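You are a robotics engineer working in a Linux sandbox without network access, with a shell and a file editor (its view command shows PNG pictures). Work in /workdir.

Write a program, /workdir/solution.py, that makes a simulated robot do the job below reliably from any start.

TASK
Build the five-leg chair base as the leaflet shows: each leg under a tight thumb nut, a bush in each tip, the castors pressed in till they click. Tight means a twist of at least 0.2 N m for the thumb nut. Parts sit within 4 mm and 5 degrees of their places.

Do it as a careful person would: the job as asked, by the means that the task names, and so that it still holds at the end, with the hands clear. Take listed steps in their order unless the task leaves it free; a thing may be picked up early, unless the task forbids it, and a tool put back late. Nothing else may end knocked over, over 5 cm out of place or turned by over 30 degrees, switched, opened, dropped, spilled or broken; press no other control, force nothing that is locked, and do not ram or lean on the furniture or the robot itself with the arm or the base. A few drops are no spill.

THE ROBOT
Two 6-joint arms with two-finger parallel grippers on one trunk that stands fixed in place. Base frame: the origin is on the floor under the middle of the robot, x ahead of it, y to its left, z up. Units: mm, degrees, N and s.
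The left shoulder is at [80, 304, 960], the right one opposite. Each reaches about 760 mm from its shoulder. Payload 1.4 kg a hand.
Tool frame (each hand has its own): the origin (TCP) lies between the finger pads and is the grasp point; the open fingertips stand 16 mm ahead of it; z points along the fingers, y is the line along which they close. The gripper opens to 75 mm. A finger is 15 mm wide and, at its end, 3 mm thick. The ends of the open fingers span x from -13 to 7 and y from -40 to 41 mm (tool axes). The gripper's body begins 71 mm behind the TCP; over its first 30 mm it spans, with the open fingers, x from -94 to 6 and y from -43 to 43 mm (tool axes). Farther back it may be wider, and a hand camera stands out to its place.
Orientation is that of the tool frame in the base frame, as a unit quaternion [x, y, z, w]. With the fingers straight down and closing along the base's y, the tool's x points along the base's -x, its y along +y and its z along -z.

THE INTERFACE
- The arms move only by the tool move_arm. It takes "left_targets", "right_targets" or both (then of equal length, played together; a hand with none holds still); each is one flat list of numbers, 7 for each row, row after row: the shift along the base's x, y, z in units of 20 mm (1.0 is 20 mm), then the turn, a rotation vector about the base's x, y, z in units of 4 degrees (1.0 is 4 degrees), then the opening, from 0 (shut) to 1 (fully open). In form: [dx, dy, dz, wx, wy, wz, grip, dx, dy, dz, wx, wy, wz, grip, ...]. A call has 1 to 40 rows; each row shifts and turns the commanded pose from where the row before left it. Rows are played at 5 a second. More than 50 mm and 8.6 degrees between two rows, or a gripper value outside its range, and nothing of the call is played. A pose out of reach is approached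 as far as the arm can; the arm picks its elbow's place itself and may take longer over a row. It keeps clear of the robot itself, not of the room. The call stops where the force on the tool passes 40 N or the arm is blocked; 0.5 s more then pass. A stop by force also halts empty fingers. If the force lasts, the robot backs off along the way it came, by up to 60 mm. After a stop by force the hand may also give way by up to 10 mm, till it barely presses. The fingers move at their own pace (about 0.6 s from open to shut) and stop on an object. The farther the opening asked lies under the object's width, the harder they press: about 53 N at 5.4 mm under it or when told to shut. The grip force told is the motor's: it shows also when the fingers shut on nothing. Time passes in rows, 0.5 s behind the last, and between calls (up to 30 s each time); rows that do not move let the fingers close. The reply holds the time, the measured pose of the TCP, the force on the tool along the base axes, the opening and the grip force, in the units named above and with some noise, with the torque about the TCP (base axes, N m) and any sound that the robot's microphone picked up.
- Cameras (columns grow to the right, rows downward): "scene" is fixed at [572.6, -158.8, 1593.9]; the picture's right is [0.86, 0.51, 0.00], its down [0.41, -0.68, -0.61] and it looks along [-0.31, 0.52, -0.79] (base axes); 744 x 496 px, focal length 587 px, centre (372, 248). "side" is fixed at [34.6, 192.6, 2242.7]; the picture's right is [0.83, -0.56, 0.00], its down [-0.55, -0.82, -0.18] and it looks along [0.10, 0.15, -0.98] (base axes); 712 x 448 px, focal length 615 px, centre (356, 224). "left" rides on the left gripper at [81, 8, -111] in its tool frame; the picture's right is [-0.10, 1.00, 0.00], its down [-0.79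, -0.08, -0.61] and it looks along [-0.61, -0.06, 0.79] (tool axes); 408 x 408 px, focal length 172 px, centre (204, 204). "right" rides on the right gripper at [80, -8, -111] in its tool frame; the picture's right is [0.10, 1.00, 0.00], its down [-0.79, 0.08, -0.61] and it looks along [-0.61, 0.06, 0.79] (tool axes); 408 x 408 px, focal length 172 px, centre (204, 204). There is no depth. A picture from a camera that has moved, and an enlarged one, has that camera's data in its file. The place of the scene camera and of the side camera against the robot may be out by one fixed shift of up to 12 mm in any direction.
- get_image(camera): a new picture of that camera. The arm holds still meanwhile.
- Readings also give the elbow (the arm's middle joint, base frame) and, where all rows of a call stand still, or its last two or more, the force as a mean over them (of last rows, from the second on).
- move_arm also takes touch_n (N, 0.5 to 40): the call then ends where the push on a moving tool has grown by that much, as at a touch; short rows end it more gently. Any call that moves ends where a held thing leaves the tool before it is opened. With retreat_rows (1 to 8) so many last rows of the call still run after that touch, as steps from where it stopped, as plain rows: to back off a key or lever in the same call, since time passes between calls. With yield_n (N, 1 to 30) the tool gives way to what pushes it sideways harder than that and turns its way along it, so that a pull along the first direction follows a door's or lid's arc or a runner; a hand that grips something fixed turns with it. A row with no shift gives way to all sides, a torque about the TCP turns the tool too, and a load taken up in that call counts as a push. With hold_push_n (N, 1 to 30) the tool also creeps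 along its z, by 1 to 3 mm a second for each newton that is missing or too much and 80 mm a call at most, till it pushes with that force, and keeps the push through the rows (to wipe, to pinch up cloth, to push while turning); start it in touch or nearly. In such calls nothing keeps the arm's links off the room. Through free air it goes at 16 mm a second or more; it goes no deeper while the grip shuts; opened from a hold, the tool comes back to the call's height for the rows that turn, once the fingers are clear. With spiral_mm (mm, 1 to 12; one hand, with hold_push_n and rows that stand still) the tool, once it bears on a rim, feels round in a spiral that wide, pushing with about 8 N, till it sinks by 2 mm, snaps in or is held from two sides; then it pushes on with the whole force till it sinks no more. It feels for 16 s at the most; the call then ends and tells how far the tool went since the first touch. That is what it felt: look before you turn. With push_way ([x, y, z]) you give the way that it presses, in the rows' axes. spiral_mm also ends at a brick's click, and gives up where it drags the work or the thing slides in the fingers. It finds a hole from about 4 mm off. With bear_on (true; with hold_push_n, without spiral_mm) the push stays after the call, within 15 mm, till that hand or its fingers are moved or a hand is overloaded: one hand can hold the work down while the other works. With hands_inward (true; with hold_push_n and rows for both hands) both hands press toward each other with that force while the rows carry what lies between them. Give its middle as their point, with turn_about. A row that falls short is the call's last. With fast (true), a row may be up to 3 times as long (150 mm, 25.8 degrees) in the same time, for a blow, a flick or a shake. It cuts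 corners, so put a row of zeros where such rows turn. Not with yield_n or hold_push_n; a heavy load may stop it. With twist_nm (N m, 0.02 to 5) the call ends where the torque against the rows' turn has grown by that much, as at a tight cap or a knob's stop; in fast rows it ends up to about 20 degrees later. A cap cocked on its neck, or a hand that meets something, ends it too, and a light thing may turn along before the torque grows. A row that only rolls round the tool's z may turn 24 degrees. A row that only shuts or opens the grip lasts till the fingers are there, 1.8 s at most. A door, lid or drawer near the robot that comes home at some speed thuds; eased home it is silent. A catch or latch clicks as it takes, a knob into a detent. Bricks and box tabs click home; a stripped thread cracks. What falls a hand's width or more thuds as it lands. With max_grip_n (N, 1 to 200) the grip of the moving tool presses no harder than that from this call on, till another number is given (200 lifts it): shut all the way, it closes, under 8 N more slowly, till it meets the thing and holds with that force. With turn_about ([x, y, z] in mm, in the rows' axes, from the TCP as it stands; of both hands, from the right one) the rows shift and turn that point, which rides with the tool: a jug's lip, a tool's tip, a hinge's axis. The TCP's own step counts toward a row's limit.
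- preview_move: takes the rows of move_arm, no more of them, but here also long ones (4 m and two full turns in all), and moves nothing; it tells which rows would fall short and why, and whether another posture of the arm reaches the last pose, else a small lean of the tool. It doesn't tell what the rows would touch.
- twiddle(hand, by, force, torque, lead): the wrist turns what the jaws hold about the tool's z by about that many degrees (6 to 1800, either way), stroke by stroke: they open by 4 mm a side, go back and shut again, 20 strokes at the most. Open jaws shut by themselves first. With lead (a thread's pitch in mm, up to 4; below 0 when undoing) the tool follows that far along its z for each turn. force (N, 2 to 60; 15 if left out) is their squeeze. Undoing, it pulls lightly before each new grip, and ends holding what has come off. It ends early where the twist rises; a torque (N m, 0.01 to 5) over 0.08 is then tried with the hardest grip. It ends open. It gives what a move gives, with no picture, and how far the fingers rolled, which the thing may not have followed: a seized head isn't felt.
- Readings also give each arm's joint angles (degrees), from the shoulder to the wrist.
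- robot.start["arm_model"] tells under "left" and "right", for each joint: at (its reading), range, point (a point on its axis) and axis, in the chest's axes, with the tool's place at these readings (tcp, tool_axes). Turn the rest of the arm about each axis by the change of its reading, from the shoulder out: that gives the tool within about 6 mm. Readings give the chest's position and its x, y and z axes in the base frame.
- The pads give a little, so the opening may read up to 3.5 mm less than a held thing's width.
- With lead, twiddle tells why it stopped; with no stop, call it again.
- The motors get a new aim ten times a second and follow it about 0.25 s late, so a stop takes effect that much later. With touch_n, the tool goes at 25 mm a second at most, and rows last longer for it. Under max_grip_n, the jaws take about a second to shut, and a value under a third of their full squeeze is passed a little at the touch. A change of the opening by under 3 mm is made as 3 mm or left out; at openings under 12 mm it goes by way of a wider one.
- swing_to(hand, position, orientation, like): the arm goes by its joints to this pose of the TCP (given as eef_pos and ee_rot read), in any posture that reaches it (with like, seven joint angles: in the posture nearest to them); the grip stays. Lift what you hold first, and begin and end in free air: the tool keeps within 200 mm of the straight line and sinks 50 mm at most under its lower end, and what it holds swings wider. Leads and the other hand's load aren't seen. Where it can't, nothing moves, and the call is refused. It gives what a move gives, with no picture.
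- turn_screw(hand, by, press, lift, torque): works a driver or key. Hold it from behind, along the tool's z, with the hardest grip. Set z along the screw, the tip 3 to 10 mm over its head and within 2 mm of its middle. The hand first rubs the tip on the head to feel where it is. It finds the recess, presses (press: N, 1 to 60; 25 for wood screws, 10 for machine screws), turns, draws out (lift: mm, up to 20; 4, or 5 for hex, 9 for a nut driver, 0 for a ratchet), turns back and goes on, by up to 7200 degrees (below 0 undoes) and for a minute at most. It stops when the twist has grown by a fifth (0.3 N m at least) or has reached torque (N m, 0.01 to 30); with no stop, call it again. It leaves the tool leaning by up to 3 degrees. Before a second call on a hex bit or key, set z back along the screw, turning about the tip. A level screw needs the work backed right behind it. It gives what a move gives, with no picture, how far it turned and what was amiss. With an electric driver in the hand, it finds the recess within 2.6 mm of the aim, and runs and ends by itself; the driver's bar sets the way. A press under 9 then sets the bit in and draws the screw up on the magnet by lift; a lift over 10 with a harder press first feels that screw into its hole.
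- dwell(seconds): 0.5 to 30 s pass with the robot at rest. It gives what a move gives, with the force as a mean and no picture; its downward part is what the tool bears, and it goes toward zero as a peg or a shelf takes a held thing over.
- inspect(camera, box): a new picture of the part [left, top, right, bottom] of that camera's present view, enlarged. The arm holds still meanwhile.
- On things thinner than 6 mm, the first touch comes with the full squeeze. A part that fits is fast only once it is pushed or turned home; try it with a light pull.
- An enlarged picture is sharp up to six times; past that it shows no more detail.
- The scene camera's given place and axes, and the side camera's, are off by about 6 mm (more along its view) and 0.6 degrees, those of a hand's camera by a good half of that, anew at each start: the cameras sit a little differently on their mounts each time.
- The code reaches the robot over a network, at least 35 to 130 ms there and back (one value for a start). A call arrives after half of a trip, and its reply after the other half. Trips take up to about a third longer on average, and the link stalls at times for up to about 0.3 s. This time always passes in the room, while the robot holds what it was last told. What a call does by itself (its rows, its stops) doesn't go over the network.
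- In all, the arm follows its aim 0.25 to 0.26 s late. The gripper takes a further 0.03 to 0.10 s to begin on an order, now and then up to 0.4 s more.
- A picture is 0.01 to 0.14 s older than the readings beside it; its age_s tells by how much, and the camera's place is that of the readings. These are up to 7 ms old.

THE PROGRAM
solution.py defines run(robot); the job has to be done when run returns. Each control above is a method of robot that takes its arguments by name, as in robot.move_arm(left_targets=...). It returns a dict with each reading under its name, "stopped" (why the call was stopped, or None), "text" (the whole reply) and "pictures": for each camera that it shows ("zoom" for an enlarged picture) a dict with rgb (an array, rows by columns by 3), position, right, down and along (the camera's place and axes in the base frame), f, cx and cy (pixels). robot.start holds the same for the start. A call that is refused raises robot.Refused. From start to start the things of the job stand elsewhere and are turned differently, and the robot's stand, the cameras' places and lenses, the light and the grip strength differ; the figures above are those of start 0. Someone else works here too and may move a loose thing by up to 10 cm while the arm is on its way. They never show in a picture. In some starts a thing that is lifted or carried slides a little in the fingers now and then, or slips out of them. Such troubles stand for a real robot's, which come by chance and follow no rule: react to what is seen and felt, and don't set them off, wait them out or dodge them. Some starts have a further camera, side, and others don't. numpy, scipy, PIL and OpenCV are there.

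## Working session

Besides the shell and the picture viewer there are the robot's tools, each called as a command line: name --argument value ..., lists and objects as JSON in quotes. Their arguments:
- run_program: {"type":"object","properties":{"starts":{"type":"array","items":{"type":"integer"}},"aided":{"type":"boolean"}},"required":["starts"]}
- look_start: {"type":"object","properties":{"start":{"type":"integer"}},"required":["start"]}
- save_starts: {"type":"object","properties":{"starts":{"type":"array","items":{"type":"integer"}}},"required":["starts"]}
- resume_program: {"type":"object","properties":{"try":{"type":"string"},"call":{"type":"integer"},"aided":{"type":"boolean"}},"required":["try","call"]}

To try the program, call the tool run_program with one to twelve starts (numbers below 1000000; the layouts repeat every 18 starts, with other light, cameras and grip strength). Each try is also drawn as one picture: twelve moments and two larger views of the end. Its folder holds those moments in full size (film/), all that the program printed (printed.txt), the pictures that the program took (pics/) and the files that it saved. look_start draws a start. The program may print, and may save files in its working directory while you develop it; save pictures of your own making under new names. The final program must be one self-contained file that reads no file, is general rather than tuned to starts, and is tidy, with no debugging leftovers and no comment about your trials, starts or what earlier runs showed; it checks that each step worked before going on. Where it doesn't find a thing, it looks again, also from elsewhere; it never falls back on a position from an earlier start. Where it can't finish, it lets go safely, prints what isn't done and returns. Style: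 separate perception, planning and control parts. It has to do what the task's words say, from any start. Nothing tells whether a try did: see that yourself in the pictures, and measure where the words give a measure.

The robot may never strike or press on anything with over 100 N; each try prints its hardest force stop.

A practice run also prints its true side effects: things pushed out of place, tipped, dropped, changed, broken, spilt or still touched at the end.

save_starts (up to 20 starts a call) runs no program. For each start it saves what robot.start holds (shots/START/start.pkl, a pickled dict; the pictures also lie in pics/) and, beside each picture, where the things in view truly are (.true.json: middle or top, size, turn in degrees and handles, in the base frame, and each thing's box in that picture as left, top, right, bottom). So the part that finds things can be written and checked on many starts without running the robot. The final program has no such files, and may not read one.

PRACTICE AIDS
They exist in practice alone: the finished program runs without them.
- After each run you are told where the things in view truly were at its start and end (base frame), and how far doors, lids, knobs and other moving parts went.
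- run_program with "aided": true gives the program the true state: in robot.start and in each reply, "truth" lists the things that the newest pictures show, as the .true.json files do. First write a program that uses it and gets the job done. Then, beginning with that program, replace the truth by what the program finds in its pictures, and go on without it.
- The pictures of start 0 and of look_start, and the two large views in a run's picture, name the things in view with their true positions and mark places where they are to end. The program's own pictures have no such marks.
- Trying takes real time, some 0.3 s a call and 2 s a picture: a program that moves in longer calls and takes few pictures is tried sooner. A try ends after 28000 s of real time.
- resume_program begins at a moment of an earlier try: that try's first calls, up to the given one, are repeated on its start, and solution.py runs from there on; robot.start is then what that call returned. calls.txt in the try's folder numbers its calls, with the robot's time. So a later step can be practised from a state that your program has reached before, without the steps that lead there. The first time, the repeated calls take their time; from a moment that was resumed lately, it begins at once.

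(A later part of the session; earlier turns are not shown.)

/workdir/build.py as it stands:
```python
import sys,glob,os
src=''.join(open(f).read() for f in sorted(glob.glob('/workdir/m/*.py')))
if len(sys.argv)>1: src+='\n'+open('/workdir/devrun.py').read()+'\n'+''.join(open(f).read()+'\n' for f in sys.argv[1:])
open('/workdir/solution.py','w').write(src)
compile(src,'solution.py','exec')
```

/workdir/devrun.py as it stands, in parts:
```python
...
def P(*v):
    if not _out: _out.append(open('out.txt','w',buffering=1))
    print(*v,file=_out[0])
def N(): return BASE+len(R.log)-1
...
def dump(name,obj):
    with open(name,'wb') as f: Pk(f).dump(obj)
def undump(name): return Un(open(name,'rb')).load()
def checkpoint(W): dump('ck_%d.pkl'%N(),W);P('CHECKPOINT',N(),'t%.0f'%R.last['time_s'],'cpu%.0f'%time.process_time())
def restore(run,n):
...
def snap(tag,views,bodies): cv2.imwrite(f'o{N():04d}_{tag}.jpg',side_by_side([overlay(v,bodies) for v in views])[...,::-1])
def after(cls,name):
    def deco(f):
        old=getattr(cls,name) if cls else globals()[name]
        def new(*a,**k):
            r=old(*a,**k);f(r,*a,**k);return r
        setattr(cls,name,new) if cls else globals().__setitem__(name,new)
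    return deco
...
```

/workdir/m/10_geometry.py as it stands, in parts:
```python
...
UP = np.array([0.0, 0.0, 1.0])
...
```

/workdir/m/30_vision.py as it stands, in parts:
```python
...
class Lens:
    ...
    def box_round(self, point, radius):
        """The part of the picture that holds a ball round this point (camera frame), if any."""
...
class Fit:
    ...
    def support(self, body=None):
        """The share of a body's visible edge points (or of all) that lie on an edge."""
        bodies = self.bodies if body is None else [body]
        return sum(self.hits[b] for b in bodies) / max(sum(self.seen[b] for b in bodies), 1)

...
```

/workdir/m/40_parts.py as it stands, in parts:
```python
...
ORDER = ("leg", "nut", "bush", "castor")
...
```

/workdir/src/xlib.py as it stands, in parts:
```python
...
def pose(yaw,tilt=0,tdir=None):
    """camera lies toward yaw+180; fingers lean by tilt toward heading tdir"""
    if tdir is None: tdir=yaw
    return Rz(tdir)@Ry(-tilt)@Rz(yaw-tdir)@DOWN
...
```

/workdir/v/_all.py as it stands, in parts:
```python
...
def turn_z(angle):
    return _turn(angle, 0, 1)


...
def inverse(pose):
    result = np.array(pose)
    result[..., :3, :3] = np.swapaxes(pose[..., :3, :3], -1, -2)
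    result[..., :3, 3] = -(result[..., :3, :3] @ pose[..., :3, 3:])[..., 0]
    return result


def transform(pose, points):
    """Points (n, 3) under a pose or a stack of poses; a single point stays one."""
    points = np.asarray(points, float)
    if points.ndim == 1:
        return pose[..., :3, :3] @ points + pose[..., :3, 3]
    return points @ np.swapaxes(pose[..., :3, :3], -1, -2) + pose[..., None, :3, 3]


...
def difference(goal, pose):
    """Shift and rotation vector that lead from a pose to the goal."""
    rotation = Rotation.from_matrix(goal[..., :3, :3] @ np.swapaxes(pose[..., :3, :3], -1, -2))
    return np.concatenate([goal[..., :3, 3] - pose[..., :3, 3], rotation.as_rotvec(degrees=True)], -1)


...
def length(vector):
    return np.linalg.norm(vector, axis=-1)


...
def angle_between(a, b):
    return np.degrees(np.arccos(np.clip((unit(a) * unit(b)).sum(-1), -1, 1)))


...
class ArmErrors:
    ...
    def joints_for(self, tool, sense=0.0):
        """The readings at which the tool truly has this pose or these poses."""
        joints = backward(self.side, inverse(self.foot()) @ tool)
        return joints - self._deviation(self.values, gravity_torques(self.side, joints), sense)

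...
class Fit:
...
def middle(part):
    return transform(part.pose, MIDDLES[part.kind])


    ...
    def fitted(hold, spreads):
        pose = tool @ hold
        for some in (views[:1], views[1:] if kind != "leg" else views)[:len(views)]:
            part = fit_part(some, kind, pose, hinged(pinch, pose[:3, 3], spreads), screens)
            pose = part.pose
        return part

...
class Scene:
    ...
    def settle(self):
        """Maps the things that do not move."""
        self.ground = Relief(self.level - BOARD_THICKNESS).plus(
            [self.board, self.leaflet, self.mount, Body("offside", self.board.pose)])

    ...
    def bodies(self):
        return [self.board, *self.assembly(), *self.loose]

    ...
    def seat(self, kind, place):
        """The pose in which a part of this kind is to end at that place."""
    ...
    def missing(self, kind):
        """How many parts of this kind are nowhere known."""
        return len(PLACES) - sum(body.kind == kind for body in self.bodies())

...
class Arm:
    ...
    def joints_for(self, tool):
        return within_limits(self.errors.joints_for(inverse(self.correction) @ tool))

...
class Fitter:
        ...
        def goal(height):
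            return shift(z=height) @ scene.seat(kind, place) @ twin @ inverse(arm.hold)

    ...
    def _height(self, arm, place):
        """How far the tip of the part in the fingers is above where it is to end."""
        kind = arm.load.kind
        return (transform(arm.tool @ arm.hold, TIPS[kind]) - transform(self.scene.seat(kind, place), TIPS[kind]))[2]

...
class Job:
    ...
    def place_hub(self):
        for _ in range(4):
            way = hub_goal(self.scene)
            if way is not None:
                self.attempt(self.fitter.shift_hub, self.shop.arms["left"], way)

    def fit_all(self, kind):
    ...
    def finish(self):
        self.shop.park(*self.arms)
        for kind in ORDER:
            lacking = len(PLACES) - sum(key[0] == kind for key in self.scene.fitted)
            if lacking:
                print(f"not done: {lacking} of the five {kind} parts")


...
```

```bash
cd /workdir && cat > x/hooks.py <<'E'
_print=print
def print(*a): _print(*a);P('PRINT #%d'%N(),*a)
def f1(v): return '['+' '.join('%.1f'%x for x in np.ravel(v))+']'
def gd(arm,T):
    q=arm.errors.joints_for(T);return '%s t%.0f J5%+.0f J6%+.0f el%.0f'%(arm.side[0],angle_between(T[:3,2],-UP),q[4]-90,q[5],q[2])
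def desc(p): return '%s %s t%.0f %.0f/%.2f'%(p.kind,middle(p).round().astype(int),angle_between(p.pose[:3,2],UP),p.merit,p.support)
def around(cls,name):
    def deco(f):
        old=getattr(cls,name) if cls else globals()[name]
        def new(*a,**k): return f(old,*a,**k)
        setattr(cls,name,staticmethod(new) if isinstance(vars(cls).get(name),staticmethod) else new) if cls else globals().__setitem__(name,new)
    return deco
@around(None,'choose_move')
def _(old,scene,arms,kind,failures):
    checkpoint(JOB);m=old(scene,arms,kind,failures)
    P('MOVE',type(m).__name__,*([desc(m.part),'c%.0f'%getattr(m,'cost',0),gd(m.arm,m.tools[0]),'op%.0f'%m.opening] if m else []));return m
@after(Workshop,'survey')
def _(r,W,c,*a,**k):
    S=W.scene;P('survey #%d'%N(),len(c),'missing',[S.missing(k) for k in ORDER],'weak',[desc(p) for p in S.loose if p.support<.62])
@around(Workshop,'observe')
def _(old,W,arm,free=None,spots=()):
    b={x:x.pose for x in(free or{})};t=arm.tool;views,fit=old(W,arm,free,spots)
    LAST[:]=[views,'cam%s '%f1(difference(arm.tool,t))+' '.join('%s %.2f%s'%(x.kind,fit.support(x),f1(difference(x.pose,p)[[0,1,2,5]])) for x,p in b.items())]
    if not arm.load: snap('obs',views,W.scene.bodies())
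    return views,fit
LAST=[]
@around(Workshop,'recheck')
def _(old,W,arm,part):
    p=part.pose;r=old(W,arm,part);P('  recheck #%d'%N(),r,f1(difference(part.pose,p)),LAST[1]);return r
@around(None,'held_part')
def _(old,views,kind,tool,holds,screens):
    p=old(views,kind,tool,holds,screens);snap('held',views,[p]+screens)
    P('  held #%d %.2f'%(N(),p.support),f1(difference(inverse(tool)@p.pose,holds[0])),LAST[1] if VERB else '');return p
@after(Fitter,'_lower')
def _(r,arm,tool,point): P('  lower #%d'%N(),f1(difference(arm.tool,tool)))
@after(Fitter,'take')
def _(r,F,pick): P('  take',r,'w%.1f/%.1f'%(pick.arm.width,pick.width),*([f1(difference(pick.arm.hold,pick.hold))] if r else[]))
@after(Planner,'destination')
def _(r,pl,arm,*a): P('  dest',r[0],*([r[1][:3,3].round(),'t%.0f'%angle_between(r[1][:3,2],UP),gd(arm,r[1]@inverse(arm.hold))] if r[1] is not None else []))
@after(Arm,'trim')
def _(r,arm,goal,point,*a): 
    if VERB: P('    trim',r)
@after(Fitter,'_enter')
def _(r,F,arm,place,goal,aside): P('  enter #%d'%N(),r,aside,'h%.1f'%F._height(arm,place),f1(difference(arm.tool,goal(0))),'F',f1(arm.force))
@after(Fitter,'_sink')
def _(r,F,arm,place,goal,h,*a):
    if h<=8 and a[1]>3: P('  sink #%d'%N(),r,'h%.1f'%F._height(arm,place),f1(difference(arm.tool,goal(0))),'F',f1(arm.force))
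@around(Fitter,'_verify')
def _(old,F,arm,kind,place):
    try: old(F,arm,kind,place)
    finally:
        S=F.scene;P('  verify #%d'%N(),kind,place,LAST[1],'legyaw %.2f'%difference(S.fitted['leg',place].pose,S.seat('leg',place))[5] if('leg',place)in S.fitted else'')
TW=[]
@after(Fitter,'_stroke')
def _(r,F,arm,*a): TW.append('%.2f'%arm.moment[2])
@around(Fitter,'_tighten')
def _(old,F,arm,place):
    P('  strokes',*TW);TW.clear();n=len(R.log)
    try: old(F,arm,place)
    finally: P('  tighten',*['%.2f/%.0f'%(r['left_moment'][2],r['left_joint angles'][6]) for _,_,r in R.log[n+2:] if 'left_moment' in r])
@around(Fitter,'_press_home')
def _(old,F,arm,place,goal):
    n=len(R.log)
    try: old(F,arm,place,goal)
    finally: P('  press h%.1f'%F._height(arm,place),*['%.0f/%.1f'%(r[arm.side+'_contact_force'][2],r[arm.side+'_eef_pos'][2]) for _,_,r in R.log[n:] if 'left_moment' in r])
@around(Fitter,'shift_hub')
def _(old,F,arm,way):
    n=len(R.log);h=F.scene.hub.pose;checkpoint(JOB)
    try: old(F,arm,way)
    finally: P('hub',f1(way),f1(difference(F.scene.hub.pose,h)),*['%.0f/%.0f'%(length(r['left_contact_force']),r['left_eef_pos'][0]) for _,_,r in R.log[n:] if r.get('left_finger_force',0)>20])
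def truths(W):
    T={}
    if 'truth' not in R.start: return
    for name,(lens,cam) in W.fixed.items():
        for k in range(5):
            box=lens.box_round(transform(inverse(cam.pose),transform(W.scene.hub.pose@turn_z(72*k),[110,0,40])),120)
            if box:
                for t in R.inspect(camera=name,box=box)['truth']: T[t['name'],tuple(t['centre'])]=t
    dump('truth.pkl',list(T.values()))
VERB=0;RESUME=None
def main(R):
    global JOB
    if RESUME:
        import glob
        global BASE
        BASE=RESUME[1];JOB=undump(glob.glob(f'/workdir/runs/{RESUME[0]}/ck_{RESUME[1]}.pkl')[0]);JOB.scene.settle()
        try: JOB.place_hub() if not JOB.scene.fitted else 0;[JOB.fit_all(k) for k in KINDS]
        except (Trouble,R.Refused) as t: print('gave up',t)
    else:
        JOB=Job(R)
        try: JOB.do()
        except (Trouble,R.Refused) as t: print('gave up',t)
    JOB.finish();truths(JOB.shop)
KINDS=ORDER
E
sed -i "s/def checkpoint(W): dump('ck_%d.pkl'%N(),W);P('CHECKPOINT',N(),/def checkpoint(W): dump('ck_%d.pkl'%N(),W);P('CK',N(),/" devrun.py
python build.py x/hooks.py; rm -rf runs/026_* runs/027_*/pics runs/025_*/pics; df -h . | tail -1
export OMP_NUM_THREADS=1; (python t7.py a 18 19 20 21 22 23 24 25 26 27 28 29 30 31 32 33 34 35 > v/a.txt 2>&1; python t10.py 18 19 20 21 22 23 24 25 26 27 28 29 30 31 32 33 34 35 > v/pa.txt 2>&1) > /dev/null 2>&1 &
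```

```text
/dev/vda        252G  3.6G   78G   5% /
```

run_program --starts '[2,4]' --aided true

```text
start 2: the program crashed; ended at 197 s after 108 calls; force stops 0; side effects: none; picture: runs/030_start2/film.png
truly, at the start (base frame, mm): base hub middle [490.0, 200.0, 779.0], turned -90.0 degrees; base leg middle [345.0, 544.0, 760.0], turned -90.0 degrees; castor bush middle [303.0, -97.0, 760.0], turned -64.0 degrees; base leg middle [409.0, 544.0, 760.0], turned -90.0 degrees; castor bush middle [442.0, -122.0, 760.0], turned 122.0 degrees; base leg middle [473.0, 544.0, 760.0], turned -90.0 degrees; castor bush middle [483.0, -99.0, 760.0], turned -1.0 degrees; base leg middle [537.0, 544.0, 760.0], turned -90.0 degrees; castor bush middle [721.0, -126.0, 751.0], turned -5.0 degrees; base leg middle [619.0, 524.0, 760.0], turned -79.0 degrees; castor bush middle [659.0, -113.0, 760.0], turned 157.0 degrees; thumb nut middle [343.0, -41.0, 757.0], turned 128.0 degrees; braked castor middle [263.0, -369.0, 762.0], turned 173.0 degrees; thumb nut middle [408.0, -38.0, 757.0], turned -60.0 degrees; braked castor middle [416.0, -180.0, 788.0], turned 0.0 degrees; thumb nut middle [502.0, -26.0, 757.0], turned -1.0 degrees
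truly, at the end (base frame, mm): base hub middle [490.0, 200.0, 779.0], turned -90.0 degrees; base leg middle [345.0, 544.0, 760.0], turned -90.0 degrees; castor bush middle [303.0, -97.0, 760.0], turned -64.0 degrees; base leg middle [409.0, 544.0, 760.0], turned -90.0 degrees; castor bush middle [442.0, -122.0, 760.0], turned 122.0 degrees; base leg middle [473.0, 544.0, 760.0], turned -90.0 degrees; castor bush middle [483.0, -99.0, 760.0], turned -1.0 degrees; base leg middle [537.0, 544.0, 760.0], turned -90.0 degrees; castor bush middle [721.0, -126.0, 751.0], turned -5.0 degrees; base leg middle [619.0, 524.0, 760.0], turned -79.0 degrees; castor bush middle [659.0, -113.0, 760.0], turned 157.0 degrees; thumb nut middle [343.0, -41.0, 757.0], turned 128.0 degrees; braked castor middle [263.0, -369.0, 762.0], turned 173.0 degrees; thumb nut middle [408.0, -38.0, 757.0], turned -60.0 degrees; braked castor middle [416.0, -180.0, 788.0], turned 0.0 degrees; thumb nut middle [502.0, -26.0, 757.0], turned -1.0 degrees
Traceback (most recent call last):
  File "solution.py", line 2576, in run
    try: main(R)
         ~~~~^^^
  File "solution.py", line 2670, in main
    try: JOB.do()
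         ~~~~~~^^
  File "solution.py", line 2421, in do
    shop.survey(shop.tiles())
    ~~~~~~~~~~~^^^^^^^^^^^^^^
  File "solution.py", line 2570, in new
    r=old(*a,**k);f(r,*a,**k);return r
                  ~^^^^^^^^^^
  File "solution.py", line 2598, in _
    S=W.scene;P('survey #%d'%N(),len(c),'missing',[S.missing(k) for k in ORDER],'weak',[desc(p) for p in S.loose if p.support<.62])
              ~^^^^^^^^^^^^^^^^^^^^^^^^^^^^^^^^^^^^^^^^^^^^^^^^^^^^^^^^^^^^^^^^^^^^^^^^^^^^^^^^^^^^^^^^^^^^^^^^^^^^^^^^^^^^^^^^^^^^
  File "solution.py", line 2533, in P
    print(*v,file=_out[0])
    ~~~~~^^^^^^^^^^^^^^^^^
TypeError: print() got an unexpected keyword argument 'file'

During handling of the above exception, another exception occurred:

Traceback (most recent call last):
  File "solution.py", line 2577, in run
    except Exception: P(traceback.format_exc());print(traceback.format_exc()[-400:])
                      ~^^^^^^^^^^^^^^^^^^^^^^^^
  File "solution.py", line 2533, in P
    print(*v,file=_out[0])
    ~~~~~^^^^^^^^^^^^^^^^^
TypeError: print() got an unexpected keyword argument 'file'

During handling of the above exception, another exception occurred:

Traceback (most recent call last):
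  File "solution.py", line 2578, in run
    finally: pickle.dump(R.log,open('log.pkl','wb'));P('END t%.0f cpu%.0f'%(R.last['time_s'],time.process_time()))
                                                     ~^^^^^^^^^^^^^^^^^^^^^^^^^^^^^^^^^^^^^^^^^^^^^^^^^^^^^^^^^^^^
  File "solution.py", line 2533, in P
    print(*v,file=_out[0])
    ~~~~~^^^^^^^^^^^^^^^^^
TypeError: print() got an unexpected keyword argument 'file'

start 4: the program crashed; ended at 193 s after 108 calls; force stops 0; side effects: none; picture: runs/030_start4/film.png
truly, at the start (base frame, mm): base hub middle [490.0, 200.0, 779.0], turned -90.0 degrees; base leg middle [345.0, 544.0, 760.0], turned -90.0 degrees; castor bush middle [325.0, -110.0, 760.0], turned -90.0 degrees; base leg middle [409.0, 544.0, 760.0], turned -90.0 degrees; castor bush middle [374.0, -96.0, 760.0], turned 12.0 degrees; base leg middle [473.0, 544.0, 760.0], turned -90.0 degrees; castor bush middle [483.0, -130.0, 760.0], turned -59.0 degrees; base leg middle [537.0, 544.0, 760.0], turned -90.0 degrees; castor bush middle [548.0, -25.0, 760.0], turned 98.0 degrees; base leg middle [601.0, 544.0, 760.0], turned -90.0 degrees; castor bush middle [636.0, -29.0, 760.0], turned 71.0 degrees; thumb nut middle [325.0, -50.0, 757.0], turned -90.0 degrees; braked castor middle [340.0, -180.0, 788.0], turned 0.0 degrees; thumb nut middle [379.0, -38.0, 757.0], turned 83.0 degrees; braked castor middle [447.0, -213.0, 777.0], turned 40.0 degrees; thumb nut middle [477.0, -50.0, 757.0], turned -90.0 degrees
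truly, at the end (base frame, mm): base hub middle [490.0, 200.0, 779.0], turned -90.0 degrees; base leg middle [345.0, 544.0, 760.0], turned -90.0 degrees; castor bush middle [325.0, -110.0, 760.0], turned -90.0 degrees; base leg middle [409.0, 544.0, 760.0], turned -90.0 degrees; castor bush middle [374.0, -96.0, 760.0], turned 12.0 degrees; base leg middle [473.0, 544.0, 760.0], turned -90.0 degrees; castor bush middle [483.0, -130.0, 760.0], turned -59.0 degrees; base leg middle [537.0, 544.0, 760.0], turned -90.0 degrees; castor bush middle [548.0, -25.0, 760.0], turned 98.0 degrees; base leg middle [601.0, 544.0, 760.0], turned -90.0 degrees; castor bush middle [636.0, -29.0, 760.0], turned 71.0 degrees; thumb nut middle [325.0, -50.0, 757.0], turned -90.0 degrees; braked castor middle [340.0, -180.0, 788.0], turned 0.0 degrees; thumb nut middle [379.0, -38.0, 757.0], turned 83.0 degrees; braked castor middle [447.0, -213.0, 777.0], turned 40.0 degrees; thumb nut middle [477.0, -50.0, 757.0], turned -90.0 degrees
Traceback (most recent call last):
  File "solution.py", line 2576, in run
    try: main(R)
         ~~~~^^^
  File "solution.py", line 2670, in main
    try: JOB.do()
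         ~~~~~~^^
  File "solution.py", line 2421, in do
    shop.survey(shop.tiles())
    ~~~~~~~~~~~^^^^^^^^^^^^^^
  File "solution.py", line 2570, in new
    r=old(*a,**k);f(r,*a,**k);return r
                  ~^^^^^^^^^^
  File "solution.py", line 2598, in _
    S=W.scene;P('survey #%d'%N(),len(c),'missing',[S.missing(k) for k in ORDER],'weak',[desc(p) for p in S.loose if p.support<.62])
              ~^^^^^^^^^^^^^^^^^^^^^^^^^^^^^^^^^^^^^^^^^^^^^^^^^^^^^^^^^^^^^^^^^^^^^^^^^^^^^^^^^^^^^^^^^^^^^^^^^^^^^^^^^^^^^^^^^^^^
  File "solution.py", line 2533, in P
    print(*v,file=_out[0])
    ~~~~~^^^^^^^^^^^^^^^^^
TypeError: print() got an unexpected keyword argument 'file'

During handling of the above exception, another exception occurred:

Traceback (most recent call last):
  File "solution.py", line 2577, in run
    except Exception: P(traceback.format_exc());print(traceback.format_exc()[-400:])
                      ~^^^^^^^^^^^^^^^^^^^^^^^^
  File "solution.py", line 2533, in P
    print(*v,file=_out[0])
    ~~~~~^^^^^^^^^^^^^^^^^
TypeError: print() got an unexpected keyword argument 'file'

During handling of the above exception, another exception occurred:

Traceback (most recent call last):
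  File "solution.py", line 2578, in run
    finally: pickle.dump(R.log,open('log.pkl','wb'));P('END t%.0f cpu%.0f'%(R.last['time_s'],time.process_time()))
                                                     ~^^^^^^^^^^^^^^^^^^^^^^^^^^^^^^^^^^^^^^^^^^^^^^^^^^^^^^^^^^^^
  File "solution.py", line 2533, in P
    print(*v,file=_out[0])
    ~~~~~^^^^^^^^^^^^^^^^^
TypeError: print() got an unexpected keyword argument 'file'
```

```bash
cd /workdir && ls && wc -l m/*.py && cat devrun.py && cat x/hooks.py && cat build.py
```

```text
build.py
dev.py
devrun.py
ed.py
exp1.py
exp2.py
exp3.py
exp4.py
fit1.pkl
fit1.py
fit2.pkl
fit2.py
fit3.py
fit4.py
fit5.py
fit6.py
kinfit.py
last.sh
m
mont.py
pics
runs
shots
solution.py
src
start0
t1.py
t10.py
t11.py
t2.py
t3.py
t4.py
t5.py
t6.py
t7.py
t8.py
t9.py
tab.py
v
x
    17 m/00_head.py
    99 m/10_geometry.py
   399 m/20_models.py
    68 m/25_errors.py
   306 m/30_vision.py
    64 m/35_search.py
   264 m/40_parts.py
    76 m/45_scene.py
    73 m/50_space.py
   314 m/55_grasps.py
   220 m/60_control.py
   223 m/70_looking.py
   276 m/75_skills.py
   108 m/80_job.py
  2507 total
import pickle,time,traceback,re,os,io
np.set_printoptions(precision=2,suppress=True,linewidth=250)
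cv2.setNumThreads(1)
BASE=0
class Logged:
    def __init__(s,robot):
        s.r=robot;s.start=robot.start;s.Refused=robot.Refused;s.log=[('start',{},s.slim(robot.start))];s.last=dict(robot.start)
    def slim(s,r):
        r=dict(r)
        if 'pictures' in r: r['pictures']={k:{a:b for a,b in dict(p).items() if a!='rgb'} for k,p in r['pictures'].items()}
        return r
    def __getattr__(s,name):
        if name.startswith('_'): raise AttributeError(name)
        def call(**k):
            try: r=getattr(s.r,name)(**k)
            except s.Refused as e:
                s.log.append((name,k,{'refused':str(e)}));P('REFUSED',name,str(e)[:200]);raise
            s.log.append((name,k,s.slim(r)));s.last.update(r)
            if r.get('stopped') or 'heard' in r['text']: P('  !!',name,'#%d'%N(),r.get('stopped'),[l for l in extra(r) if 'heard' in l])
            return r
        return call
_out=[]
def P(*v):
    if not _out: _out.append(open('out.txt','w',buffering=1))
    print(*v,file=_out[0])
def N(): return BASE+len(R.log)-1
def extra(r): return [l for l in r['text'].split('\n') if not re.match(r'(left_|right_|chest|time_s)',l)]
class Pk(pickle.Pickler):
    def persistent_id(s,o):
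        if isinstance(o,type) and globals().get(o.__name__) is o and o.__module__==Body.__module__: return 'c:'+o.__name__
        if isinstance(o,Logged): return 'r:'
        if isinstance(o,Shape):
            for k,v in SHAPES.items():
                if v is o: return 's:'+k
        if isinstance(o,Relief): return 'n:'
class Un(pickle.Unpickler):
    def persistent_load(s,p): return {'c':lambda:globals()[p[2:]],'r':lambda:globals().get('R'),'s':lambda:SHAPES[p[2:]],'n':lambda:None}[p[0]]()
def dump(name,obj):
    with open(name,'wb') as f: Pk(f).dump(obj)
def undump(name): return Un(open(name,'rb')).load()
def checkpoint(W): dump('ck_%d.pkl'%N(),W);P('CK',N(),'t%.0f'%R.last['time_s'],'cpu%.0f'%time.process_time())
def restore(run,n):
    global BASE
    import glob
    BASE=n;W=undump(glob.glob(f'/workdir/runs/{run}_*/ck_{n}.pkl')[0]);W.scene.settle();return W
def overlay(view,bodies,scale=1,screens=(),mask=False):
    im=view.rgb.copy()
    if mask: im[view.hidden>0]=(im[view.hidden>0]*.7+np.array([0,50,0])).astype(np.uint8)
    im=cv2.resize(im,None,fx=scale,fy=scale,interpolation=cv2.INTER_CUBIC);S=[s for b in list(bodies)+list(screens) for s in b.solids()]
    col={'board':(0,255,255),'hub':(255,0,255),'leg':(0,255,0),'nut':(255,0,0),'bush':(0,0,255),'castor':(255,255,0)}
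    for b in bodies:
        Q,_=visible_edges(view,b,S)
        for u in view.project(transform(b.pose,Q))*scale-.5: cv2.circle(im,(int(u[0]*16),int(u[1]*16)),14,col.get(b.kind,(255,0,0)),-1,cv2.LINE_AA,4)
    return im
def side_by_side(ims):
    h=max(i.shape[0] for i in ims);return np.hstack([np.pad(i,((0,h-i.shape[0]),(0,0),(0,0))) for i in ims])
def snap(tag,views,bodies): cv2.imwrite(f'o{N():04d}_{tag}.jpg',side_by_side([overlay(v,bodies) for v in views])[...,::-1])
def after(cls,name):
    def deco(f):
        old=getattr(cls,name) if cls else globals()[name]
        def new(*a,**k):
            r=old(*a,**k);f(r,*a,**k);return r
        setattr(cls,name,new) if cls else globals().__setitem__(name,new)
    return deco
def run(robot):
    global R
    R=Logged(robot)
    try: main(R)
    except Exception: P(traceback.format_exc());print(traceback.format_exc()[-400:])
    finally: pickle.dump(R.log,open('log.pkl','wb'));P('END t%.0f cpu%.0f'%(R.last['time_s'],time.process_time()))
_print=print
def print(*a): _print(*a);P('PRINT #%d'%N(),*a)
def f1(v): return '['+' '.join('%.1f'%x for x in np.ravel(v))+']'
def gd(arm,T):
    q=arm.errors.joints_for(T);return '%s t%.0f J5%+.0f J6%+.0f el%.0f'%(arm.side[0],angle_between(T[:3,2],-UP),q[4]-90,q[5],q[2])
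def desc(p): return '%s %s t%.0f %.0f/%.2f'%(p.kind,middle(p).round().astype(int),angle_between(p.pose[:3,2],UP),p.merit,p.support)
def around(cls,name):
    def deco(f):
        old=getattr(cls,name) if cls else globals()[name]
        def new(*a,**k): return f(old,*a,**k)
        setattr(cls,name,staticmethod(new) if isinstance(vars(cls).get(name),staticmethod) else new) if cls else globals().__setitem__(name,new)
    return deco
@around(None,'choose_move')
def _(old,scene,arms,kind,failures):
    checkpoint(JOB);m=old(scene,arms,kind,failures)
    P('MOVE',type(m).__name__,*([desc(m.part),'c%.0f'%getattr(m,'cost',0),gd(m.arm,m.tools[0]),'op%.0f'%m.opening] if m else []));return m
@after(Workshop,'survey')
def _(r,W,c,*a,**k):
    S=W.scene;P('survey #%d'%N(),len(c),'missing',[S.missing(k) for k in ORDER],'weak',[desc(p) for p in S.loose if p.support<.62])
@around(Workshop,'observe')
def _(old,W,arm,free=None,spots=()):
    b={x:x.pose for x in(free or{})};t=arm.tool;views,fit=old(W,arm,free,spots)
    LAST[:]=[views,'cam%s '%f1(difference(arm.tool,t))+' '.join('%s %.2f%s'%(x.kind,fit.support(x),f1(difference(x.pose,p)[[0,1,2,5]])) for x,p in b.items())]
    if not arm.load: snap('obs',views,W.scene.bodies())
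    return views,fit
LAST=[]
@around(Workshop,'recheck')
def _(old,W,arm,part):
    p=part.pose;r=old(W,arm,part);P('  recheck #%d'%N(),r,f1(difference(part.pose,p)),LAST[1]);return r
@around(None,'held_part')
def _(old,views,kind,tool,holds,screens):
    p=old(views,kind,tool,holds,screens);snap('held',views,[p]+screens)
    P('  held #%d %.2f'%(N(),p.support),f1(difference(inverse(tool)@p.pose,holds[0])),LAST[1] if VERB else '');return p
@after(Fitter,'_lower')
def _(r,arm,tool,point): P('  lower #%d'%N(),f1(difference(arm.tool,tool)))
@after(Fitter,'take')
def _(r,F,pick): P('  take',r,'w%.1f/%.1f'%(pick.arm.width,pick.width),*([f1(difference(pick.arm.hold,pick.hold))] if r else[]))
@after(Planner,'destination')
def _(r,pl,arm,*a): P('  dest',r[0],*([r[1][:3,3].round(),'t%.0f'%angle_between(r[1][:3,2],UP),gd(arm,r[1]@inverse(arm.hold))] if r[1] is not None else []))
@after(Arm,'trim')
def _(r,arm,goal,point,*a): 
    if VERB: P('    trim',r)
@after(Fitter,'_enter')
def _(r,F,arm,place,goal,aside): P('  enter #%d'%N(),r,aside,'h%.1f'%F._height(arm,place),f1(difference(arm.tool,goal(0))),'F',f1(arm.force))
@after(Fitter,'_sink')
def _(r,F,arm,place,goal,h,*a):
    if h<=8 and a[1]>3: P('  sink #%d'%N(),r,'h%.1f'%F._height(arm,place),f1(difference(arm.tool,goal(0))),'F',f1(arm.force))
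@around(Fitter,'_verify')
def _(old,F,arm,kind,place):
    try: old(F,arm,kind,place)
    finally:
        S=F.scene;P('  verify #%d'%N(),kind,place,LAST[1],'legyaw %.2f'%difference(S.fitted['leg',place].pose,S.seat('leg',place))[5] if('leg',place)in S.fitted else'')
TW=[]
@after(Fitter,'_stroke')
def _(r,F,arm,*a): TW.append('%.2f'%arm.moment[2])
@around(Fitter,'_tighten')
def _(old,F,arm,place):
    P('  strokes',*TW);TW.clear();n=len(R.log)
    try: old(F,arm,place)
    finally: P('  tighten',*['%.2f/%.0f'%(r['left_moment'][2],r['left_joint angles'][6]) for _,_,r in R.log[n+2:] if 'left_moment' in r])
@around(Fitter,'_press_home')
def _(old,F,arm,place,goal):
    n=len(R.log)
    try: old(F,arm,place,goal)
    finally: P('  press h%.1f'%F._height(arm,place),*['%.0f/%.1f'%(r[arm.side+'_contact_force'][2],r[arm.side+'_eef_pos'][2]) for _,_,r in R.log[n:] if 'left_moment' in r])
@around(Fitter,'shift_hub')
def _(old,F,arm,way):
    n=len(R.log);h=F.scene.hub.pose;checkpoint(JOB)
    try: old(F,arm,way)
    finally: P('hub',f1(way),f1(difference(F.scene.hub.pose,h)),*['%.0f/%.0f'%(length(r['left_contact_force']),r['left_eef_pos'][0]) for _,_,r in R.log[n:] if r.get('left_finger_force',0)>20])
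def truths(W):
    T={}
    if 'truth' not in R.start: return
    for name,(lens,cam) in W.fixed.items():
        for k in range(5):
            box=lens.box_round(transform(inverse(cam.pose),transform(W.scene.hub.pose@turn_z(72*k),[110,0,40])),120)
            if box:
                for t in R.inspect(camera=name,box=box)['truth']: T[t['name'],tuple(t['centre'])]=t
    dump('truth.pkl',list(T.values()))
VERB=0;RESUME=None
def main(R):
    global JOB
    if RESUME:
        import glob
        global BASE
        BASE=RESUME[1];JOB=undump(glob.glob(f'/workdir/runs/{RESUME[0]}/ck_{RESUME[1]}.pkl')[0]);JOB.scene.settle()
        try: JOB.place_hub() if not JOB.scene.fitted else 0;[JOB.fit_all(k) for k in KINDS]
        except (Trouble,R.Refused) as t: print('gave up',t)
    else:
        JOB=Job(R)
        try: JOB.do()
        except (Trouble,R.Refused) as t: print('gave up',t)
    JOB.finish();truths(JOB.shop)
KINDS=ORDER
import sys,glob,os
src=''.join(open(f).read() for f in sorted(glob.glob('/workdir/m/*.py')))
if len(sys.argv)>1: src+='\n'+open('/workdir/devrun.py').read()+'\n'+''.join(open(f).read()+'\n' for f in sys.argv[1:])
open('/workdir/solution.py','w').write(src)
compile(src,'solution.py','exec')
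```

```bash
cd /workdir && ps aux | grep python | head; cat v/a.txt | head -80; cat v/pa.txt | head -60
```

```text
agent     5924  0.0  0.0   4320  2680 ?        S    14:52   0:00 grep python
18 57s 50 tries; missing [-2, -2, 0, 0] weakest ['nut [181. 296. 750.] t90 30/0.55', 'leg [234. 178. 751.] t90 32/0.63', 'nut [149. 321. 750.] t90 39/0.61', 'nut [569. 376. 757.] t0 60/0.83', 'leg [-90. 504. 751.] t90 61/0.67', 'nut [613. 467. 749.] t13 63/0.86']
19 45s 38 tries; missing [0, 0, 0, 0] weakest ['nut [ 686. -118.  762.] t0 56/0.75', 'bush [711. -26. 754.] t78 65/0.77']
20 39s 28 tries; missing [0, 0, -1, 0] weakest ['bush [ 261. -408.  751.] t78 29/0.59', 'nut [336. -47. 758.] t0 76/0.92', 'nut [649. -33. 758.] t0 76/0.90']
21 36s 35 tries; missing [0, -1, 0, 0] weakest ['nut [235. 210. 744.] t90 31/0.52', 'castor [ 350. -276.  764.] t53 46/0.77', 'nut [567. -39. 750.] t0 67/0.79']
22 47s 34 tries; missing [0, 0, 0, -2] weakest ['nut [617. -67. 764.] t0 58/0.76', 'castor [264.  93. 799.] t28 59/0.55', 'nut [748. -24. 755.] t0 60/0.77', 'castor [ 452. -218.  782.] t87 64/0.63']
23 55s 36 tries; missing [0, 0, 0, 0] weakest ['nut [740. -87. 745.] t0 56/0.72', 'nut [ 679. -117.  754.] t0 59/0.79']
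24 51s 46 tries; missing [-1, -1, 0, 0] weakest ['nut [234. 530. 760.] t180 34/0.55', 'nut [755. -46. 766.] t0 41/0.71', 'bush [436. -86. 783.] t0 44/0.64', 'bush [518. -83. 783.] t0 50/0.90']
25 54s 52 tries; missing [0, 0, 0, 0] weakest ['nut [ 655. -102.  743.] t0 39/0.65', 'nut [691. -51. 743.] t0 54/0.74']
26 39s 34 tries; missing [0, -1, 0, 0] weakest ['nut [ 262. -387.  745.] t90 28/0.51', 'bush [ 739. -144.  745.] t78 41/0.75', 'bush [ 490. -106.  760.] t0 52/0.89']
27 38s 27 tries; missing [-1, 0, 0, 0] weakest ['leg [ 226. -314.  752.] t90 58/0.63', 'bush [ 392. -107.  767.] t0 64/0.77', 'nut [392. -47. 758.] t0 67/0.85']
28 54s 46 tries; missing [0, 0, 0, -1] weakest ['castor [209. 291. 777.] t45 32/0.58', 'bush [387. -88. 772.] t0 59/0.73', 'nut [668.   0. 764.] t0 66/0.83']
29 46s 27 tries; missing [0, 0, 0, 0] weakest ['bush [ 597. -101.  757.] t0 48/0.63', 'nut [745. -61. 739.] t0 50/0.65']
30 48s 33 tries; missing [-1, 1, 0, -1] weakest ['castor [ 270. -194.  771.] t15 51/0.52', 'nut [ 430. -115.  752.] t0 56/0.76', 'leg [257. 563. 746.] t87 61/0.61', 'nut [606. -14. 752.] t0 72/0.86']
31 46s 31 tries; missing [0, 0, 0, -1] weakest ['castor [ 320. -284.  781.] t103 31/0.51', 'nut [739. -36. 753.] t0 62/0.79', 'bush [ 721. -103.  755.] t78 69/0.75']
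32 40s 25 tries; missing [-1, 0, 0, 0] weakest ['leg [ 251. -298.  755.] t90 56/0.64', 'bush [310. -90. 769.] t0 67/0.79', 'bush [727.  21. 754.] t78 70/0.79']
== 18 hub [252.42 540.58 746.46] [35.56 44.46  0.  ]
  leg 7 moves;  nut 6 moves;  bush 5 moves;  castor [672. 379.] (0, 1) c24 l tilt24 J5-9 J6+103 el51 -> (array([306., 223.]), 51) l tilt1 J5+0 J6-88 el138
  STUCK [('castor', array([370.,  83., 766.]))]
  fake castor
  castor 6 moves; 17s
== 19 hub [497.91 213.44 751.06] [-37.65   7.44  -0.  ]
  leg [597. 558.] (0, 1) c20 l tilt16 J5+4 J6-108 el41 -> (array([372., 516.]), 0) l tilt10 J5-1 J6+0 el66
  leg 6 moves;  nut 8 moves;  bush [711. -26.] (1, 1) c39 r tilt51 J5+4 J6+3 el38 -> (array([312.,  48.]), 78) r tilt52 J5-8 J6-3 el144
  bush 6 moves;  castor [ 768. -342.] (1, 0) c61 r tilt53 J5-20 J6-17 el43 -> (array([348., -48.]), 85) r tilt50 J5-46 J6-56 el136
  castor [348. -48.] (1, 0) c40 l tilt55 J5+46 J6+51 el111 -> (array([312., 108.]), 19) l tilt49 J5+39 J6-47 el92
  castor 10 moves; 28s
== 20 hub [494.88 194.2  747.79] [-38.44   9.35  -0.  ]
  leg [609. 520.] (0, 1) c15 l tilt22 J5-15 J6-104 el44 -> 2 l tilt10 J5-5 J6-22 el53
  leg 6 moves;  nut 7 moves;  bush [ 714. -130.] (0, 1) c44 r tilt53 J5+35 J6+45 el25 -> (array([309., 100.]), 0) r tilt50 J5-2 J6-3 el125
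  bush 6 moves;  castor 10 moves; 22s
== 21 hub [502.24 187.9  739.9 ] [-46.75  11.85  -0.  ]
  leg 7 moves;  nut 7 moves;  STUCK [('bush', array([756., -83., 750.]))]
  fake bush
  bush 5 moves;  castor 9 moves; 22s
== 22 hub [495.64 208.52 753.57] [-36.35   7.63  -0.  ]
  leg 7 moves;  STUCK [('nut', array([748., -24., 755.]))]
  fake nut
  nut 6 moves;  bush 5 moves;  STUCK [('castor', array([221., 148., 775.]))]
  fake castor
  castor 8 moves; 24s
== 23 hub [493.54 204.63 743.58] [-35.07   7.72  -0.  ]
  leg [608. 505.] (0, 1) c20 l tilt16 J5+8 J6-106 el42 -> (array([379., 507.]), 0) l tilt10 J5+2 J6+2 el61
  leg 7 moves;  nut [ 679. -117.] (0, 1) c30 r tilt51 J5+29 J6+19 el53 -> (array([308.,  99.]), 0) r tilt50 J5-2 J6-3 el127
  STUCK [('nut', array([740., -87., 745.]))]
  fake nut
  nut 7 moves;  bush [ 738. -190.] (0, 1) c31 r tilt50 J5-6 J6+9 el35 -> (array([344., -21.]), 0) r tilt50 J5-1 J6-2 el144
  bush 7 moves;  castor [ 412. -304.] (1, 0) c54 r tilt13 J5-8 J6+30 el86 -> (array([308., -33.]), 85) r tilt15 J5-15 J6+92 el113
  castor [308. -33.] (1, 0) c42 l tilt55 J5-8 J6-3 el140 -> (array([308.,  75.]), 19) l tilt49 J5+41 J6-44 el82
  castor 10 moves; 30s
== 24 hub [507.55 238.79 764.14] [-43.31   5.92  -0.  ]
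  leg [603. 584.] (0, 1) c22 l tilt23 J5+12 J6-100 el38 -> (array([320., 467.]), 0) l tilt20 J5-8 J6+16 el82
  leg 7 moves;  STUCK [('nut', array([755., -46., 766.]))]
  fake nut
  nut 6 moves;  bush [ 667. -159.] (0, 1) c12 r tilt33 J5+13 J6+60 el46 -> 3 r tilt30 J5-5 J6-4 el47
  bush 5 moves;  castor [ 309. -204.]  c44 r tilt30 J5-9 J6+14 el91 -> (array([323.,  84.]), 85) r tilt60 J5-5 J6-1 el137
  castor [726. -92.] (0, 1) c454 r tilt49 J5-8 J6-26 el42 -> 3 r tilt50 J5-20 J6-15 el89
  castor 8 moves; 24s
== 25 hub [512.88 247.78 732.5 ] [-47.56   5.48  -0.  ]
  leg 7 moves;  nut [ 655. -102.] (1, 2) c35 r tilt29 J5-8 J6-32 el23 -> (array([327.,  10.]), 0) r tilt30 J5+1 J6+4 el123
  nut 7 moves;  STUCK [('bush', array([756., -31., 742.]))]
  fake bush
  bush 5 moves;  castor [736. -96.] (0, 1) c38 r tilt52 J5-25 J6-47 el26 -> (array([327., 166.]), 51) r tilt49 J5-15 J6-13 el106
  castor 8 moves; 26s
== 26 hub [516.05 203.61 741.6 ] [-56.87  12.02  -0.  ]
  leg 5 moves;  nut [ 668. -126.] (0, 1) c26 r tilt30 J5+21 J6-113 el28 -> (array([330.,   2.]), 0) r tilt30 J5+21 J6-53 el70
  nut 8 moves;  STUCK [('bush', array([ 739., -144.,  745.]))]
  fake bush
  bush 7 moves;  castor [ 478. -137.] (0, 1) c29 l tilt41 J5-29 J6-53 el49 -> (array([343., 554.]), 51) l tilt0 J5+1 J6+54 el98
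  castor 9 moves; 22s
```

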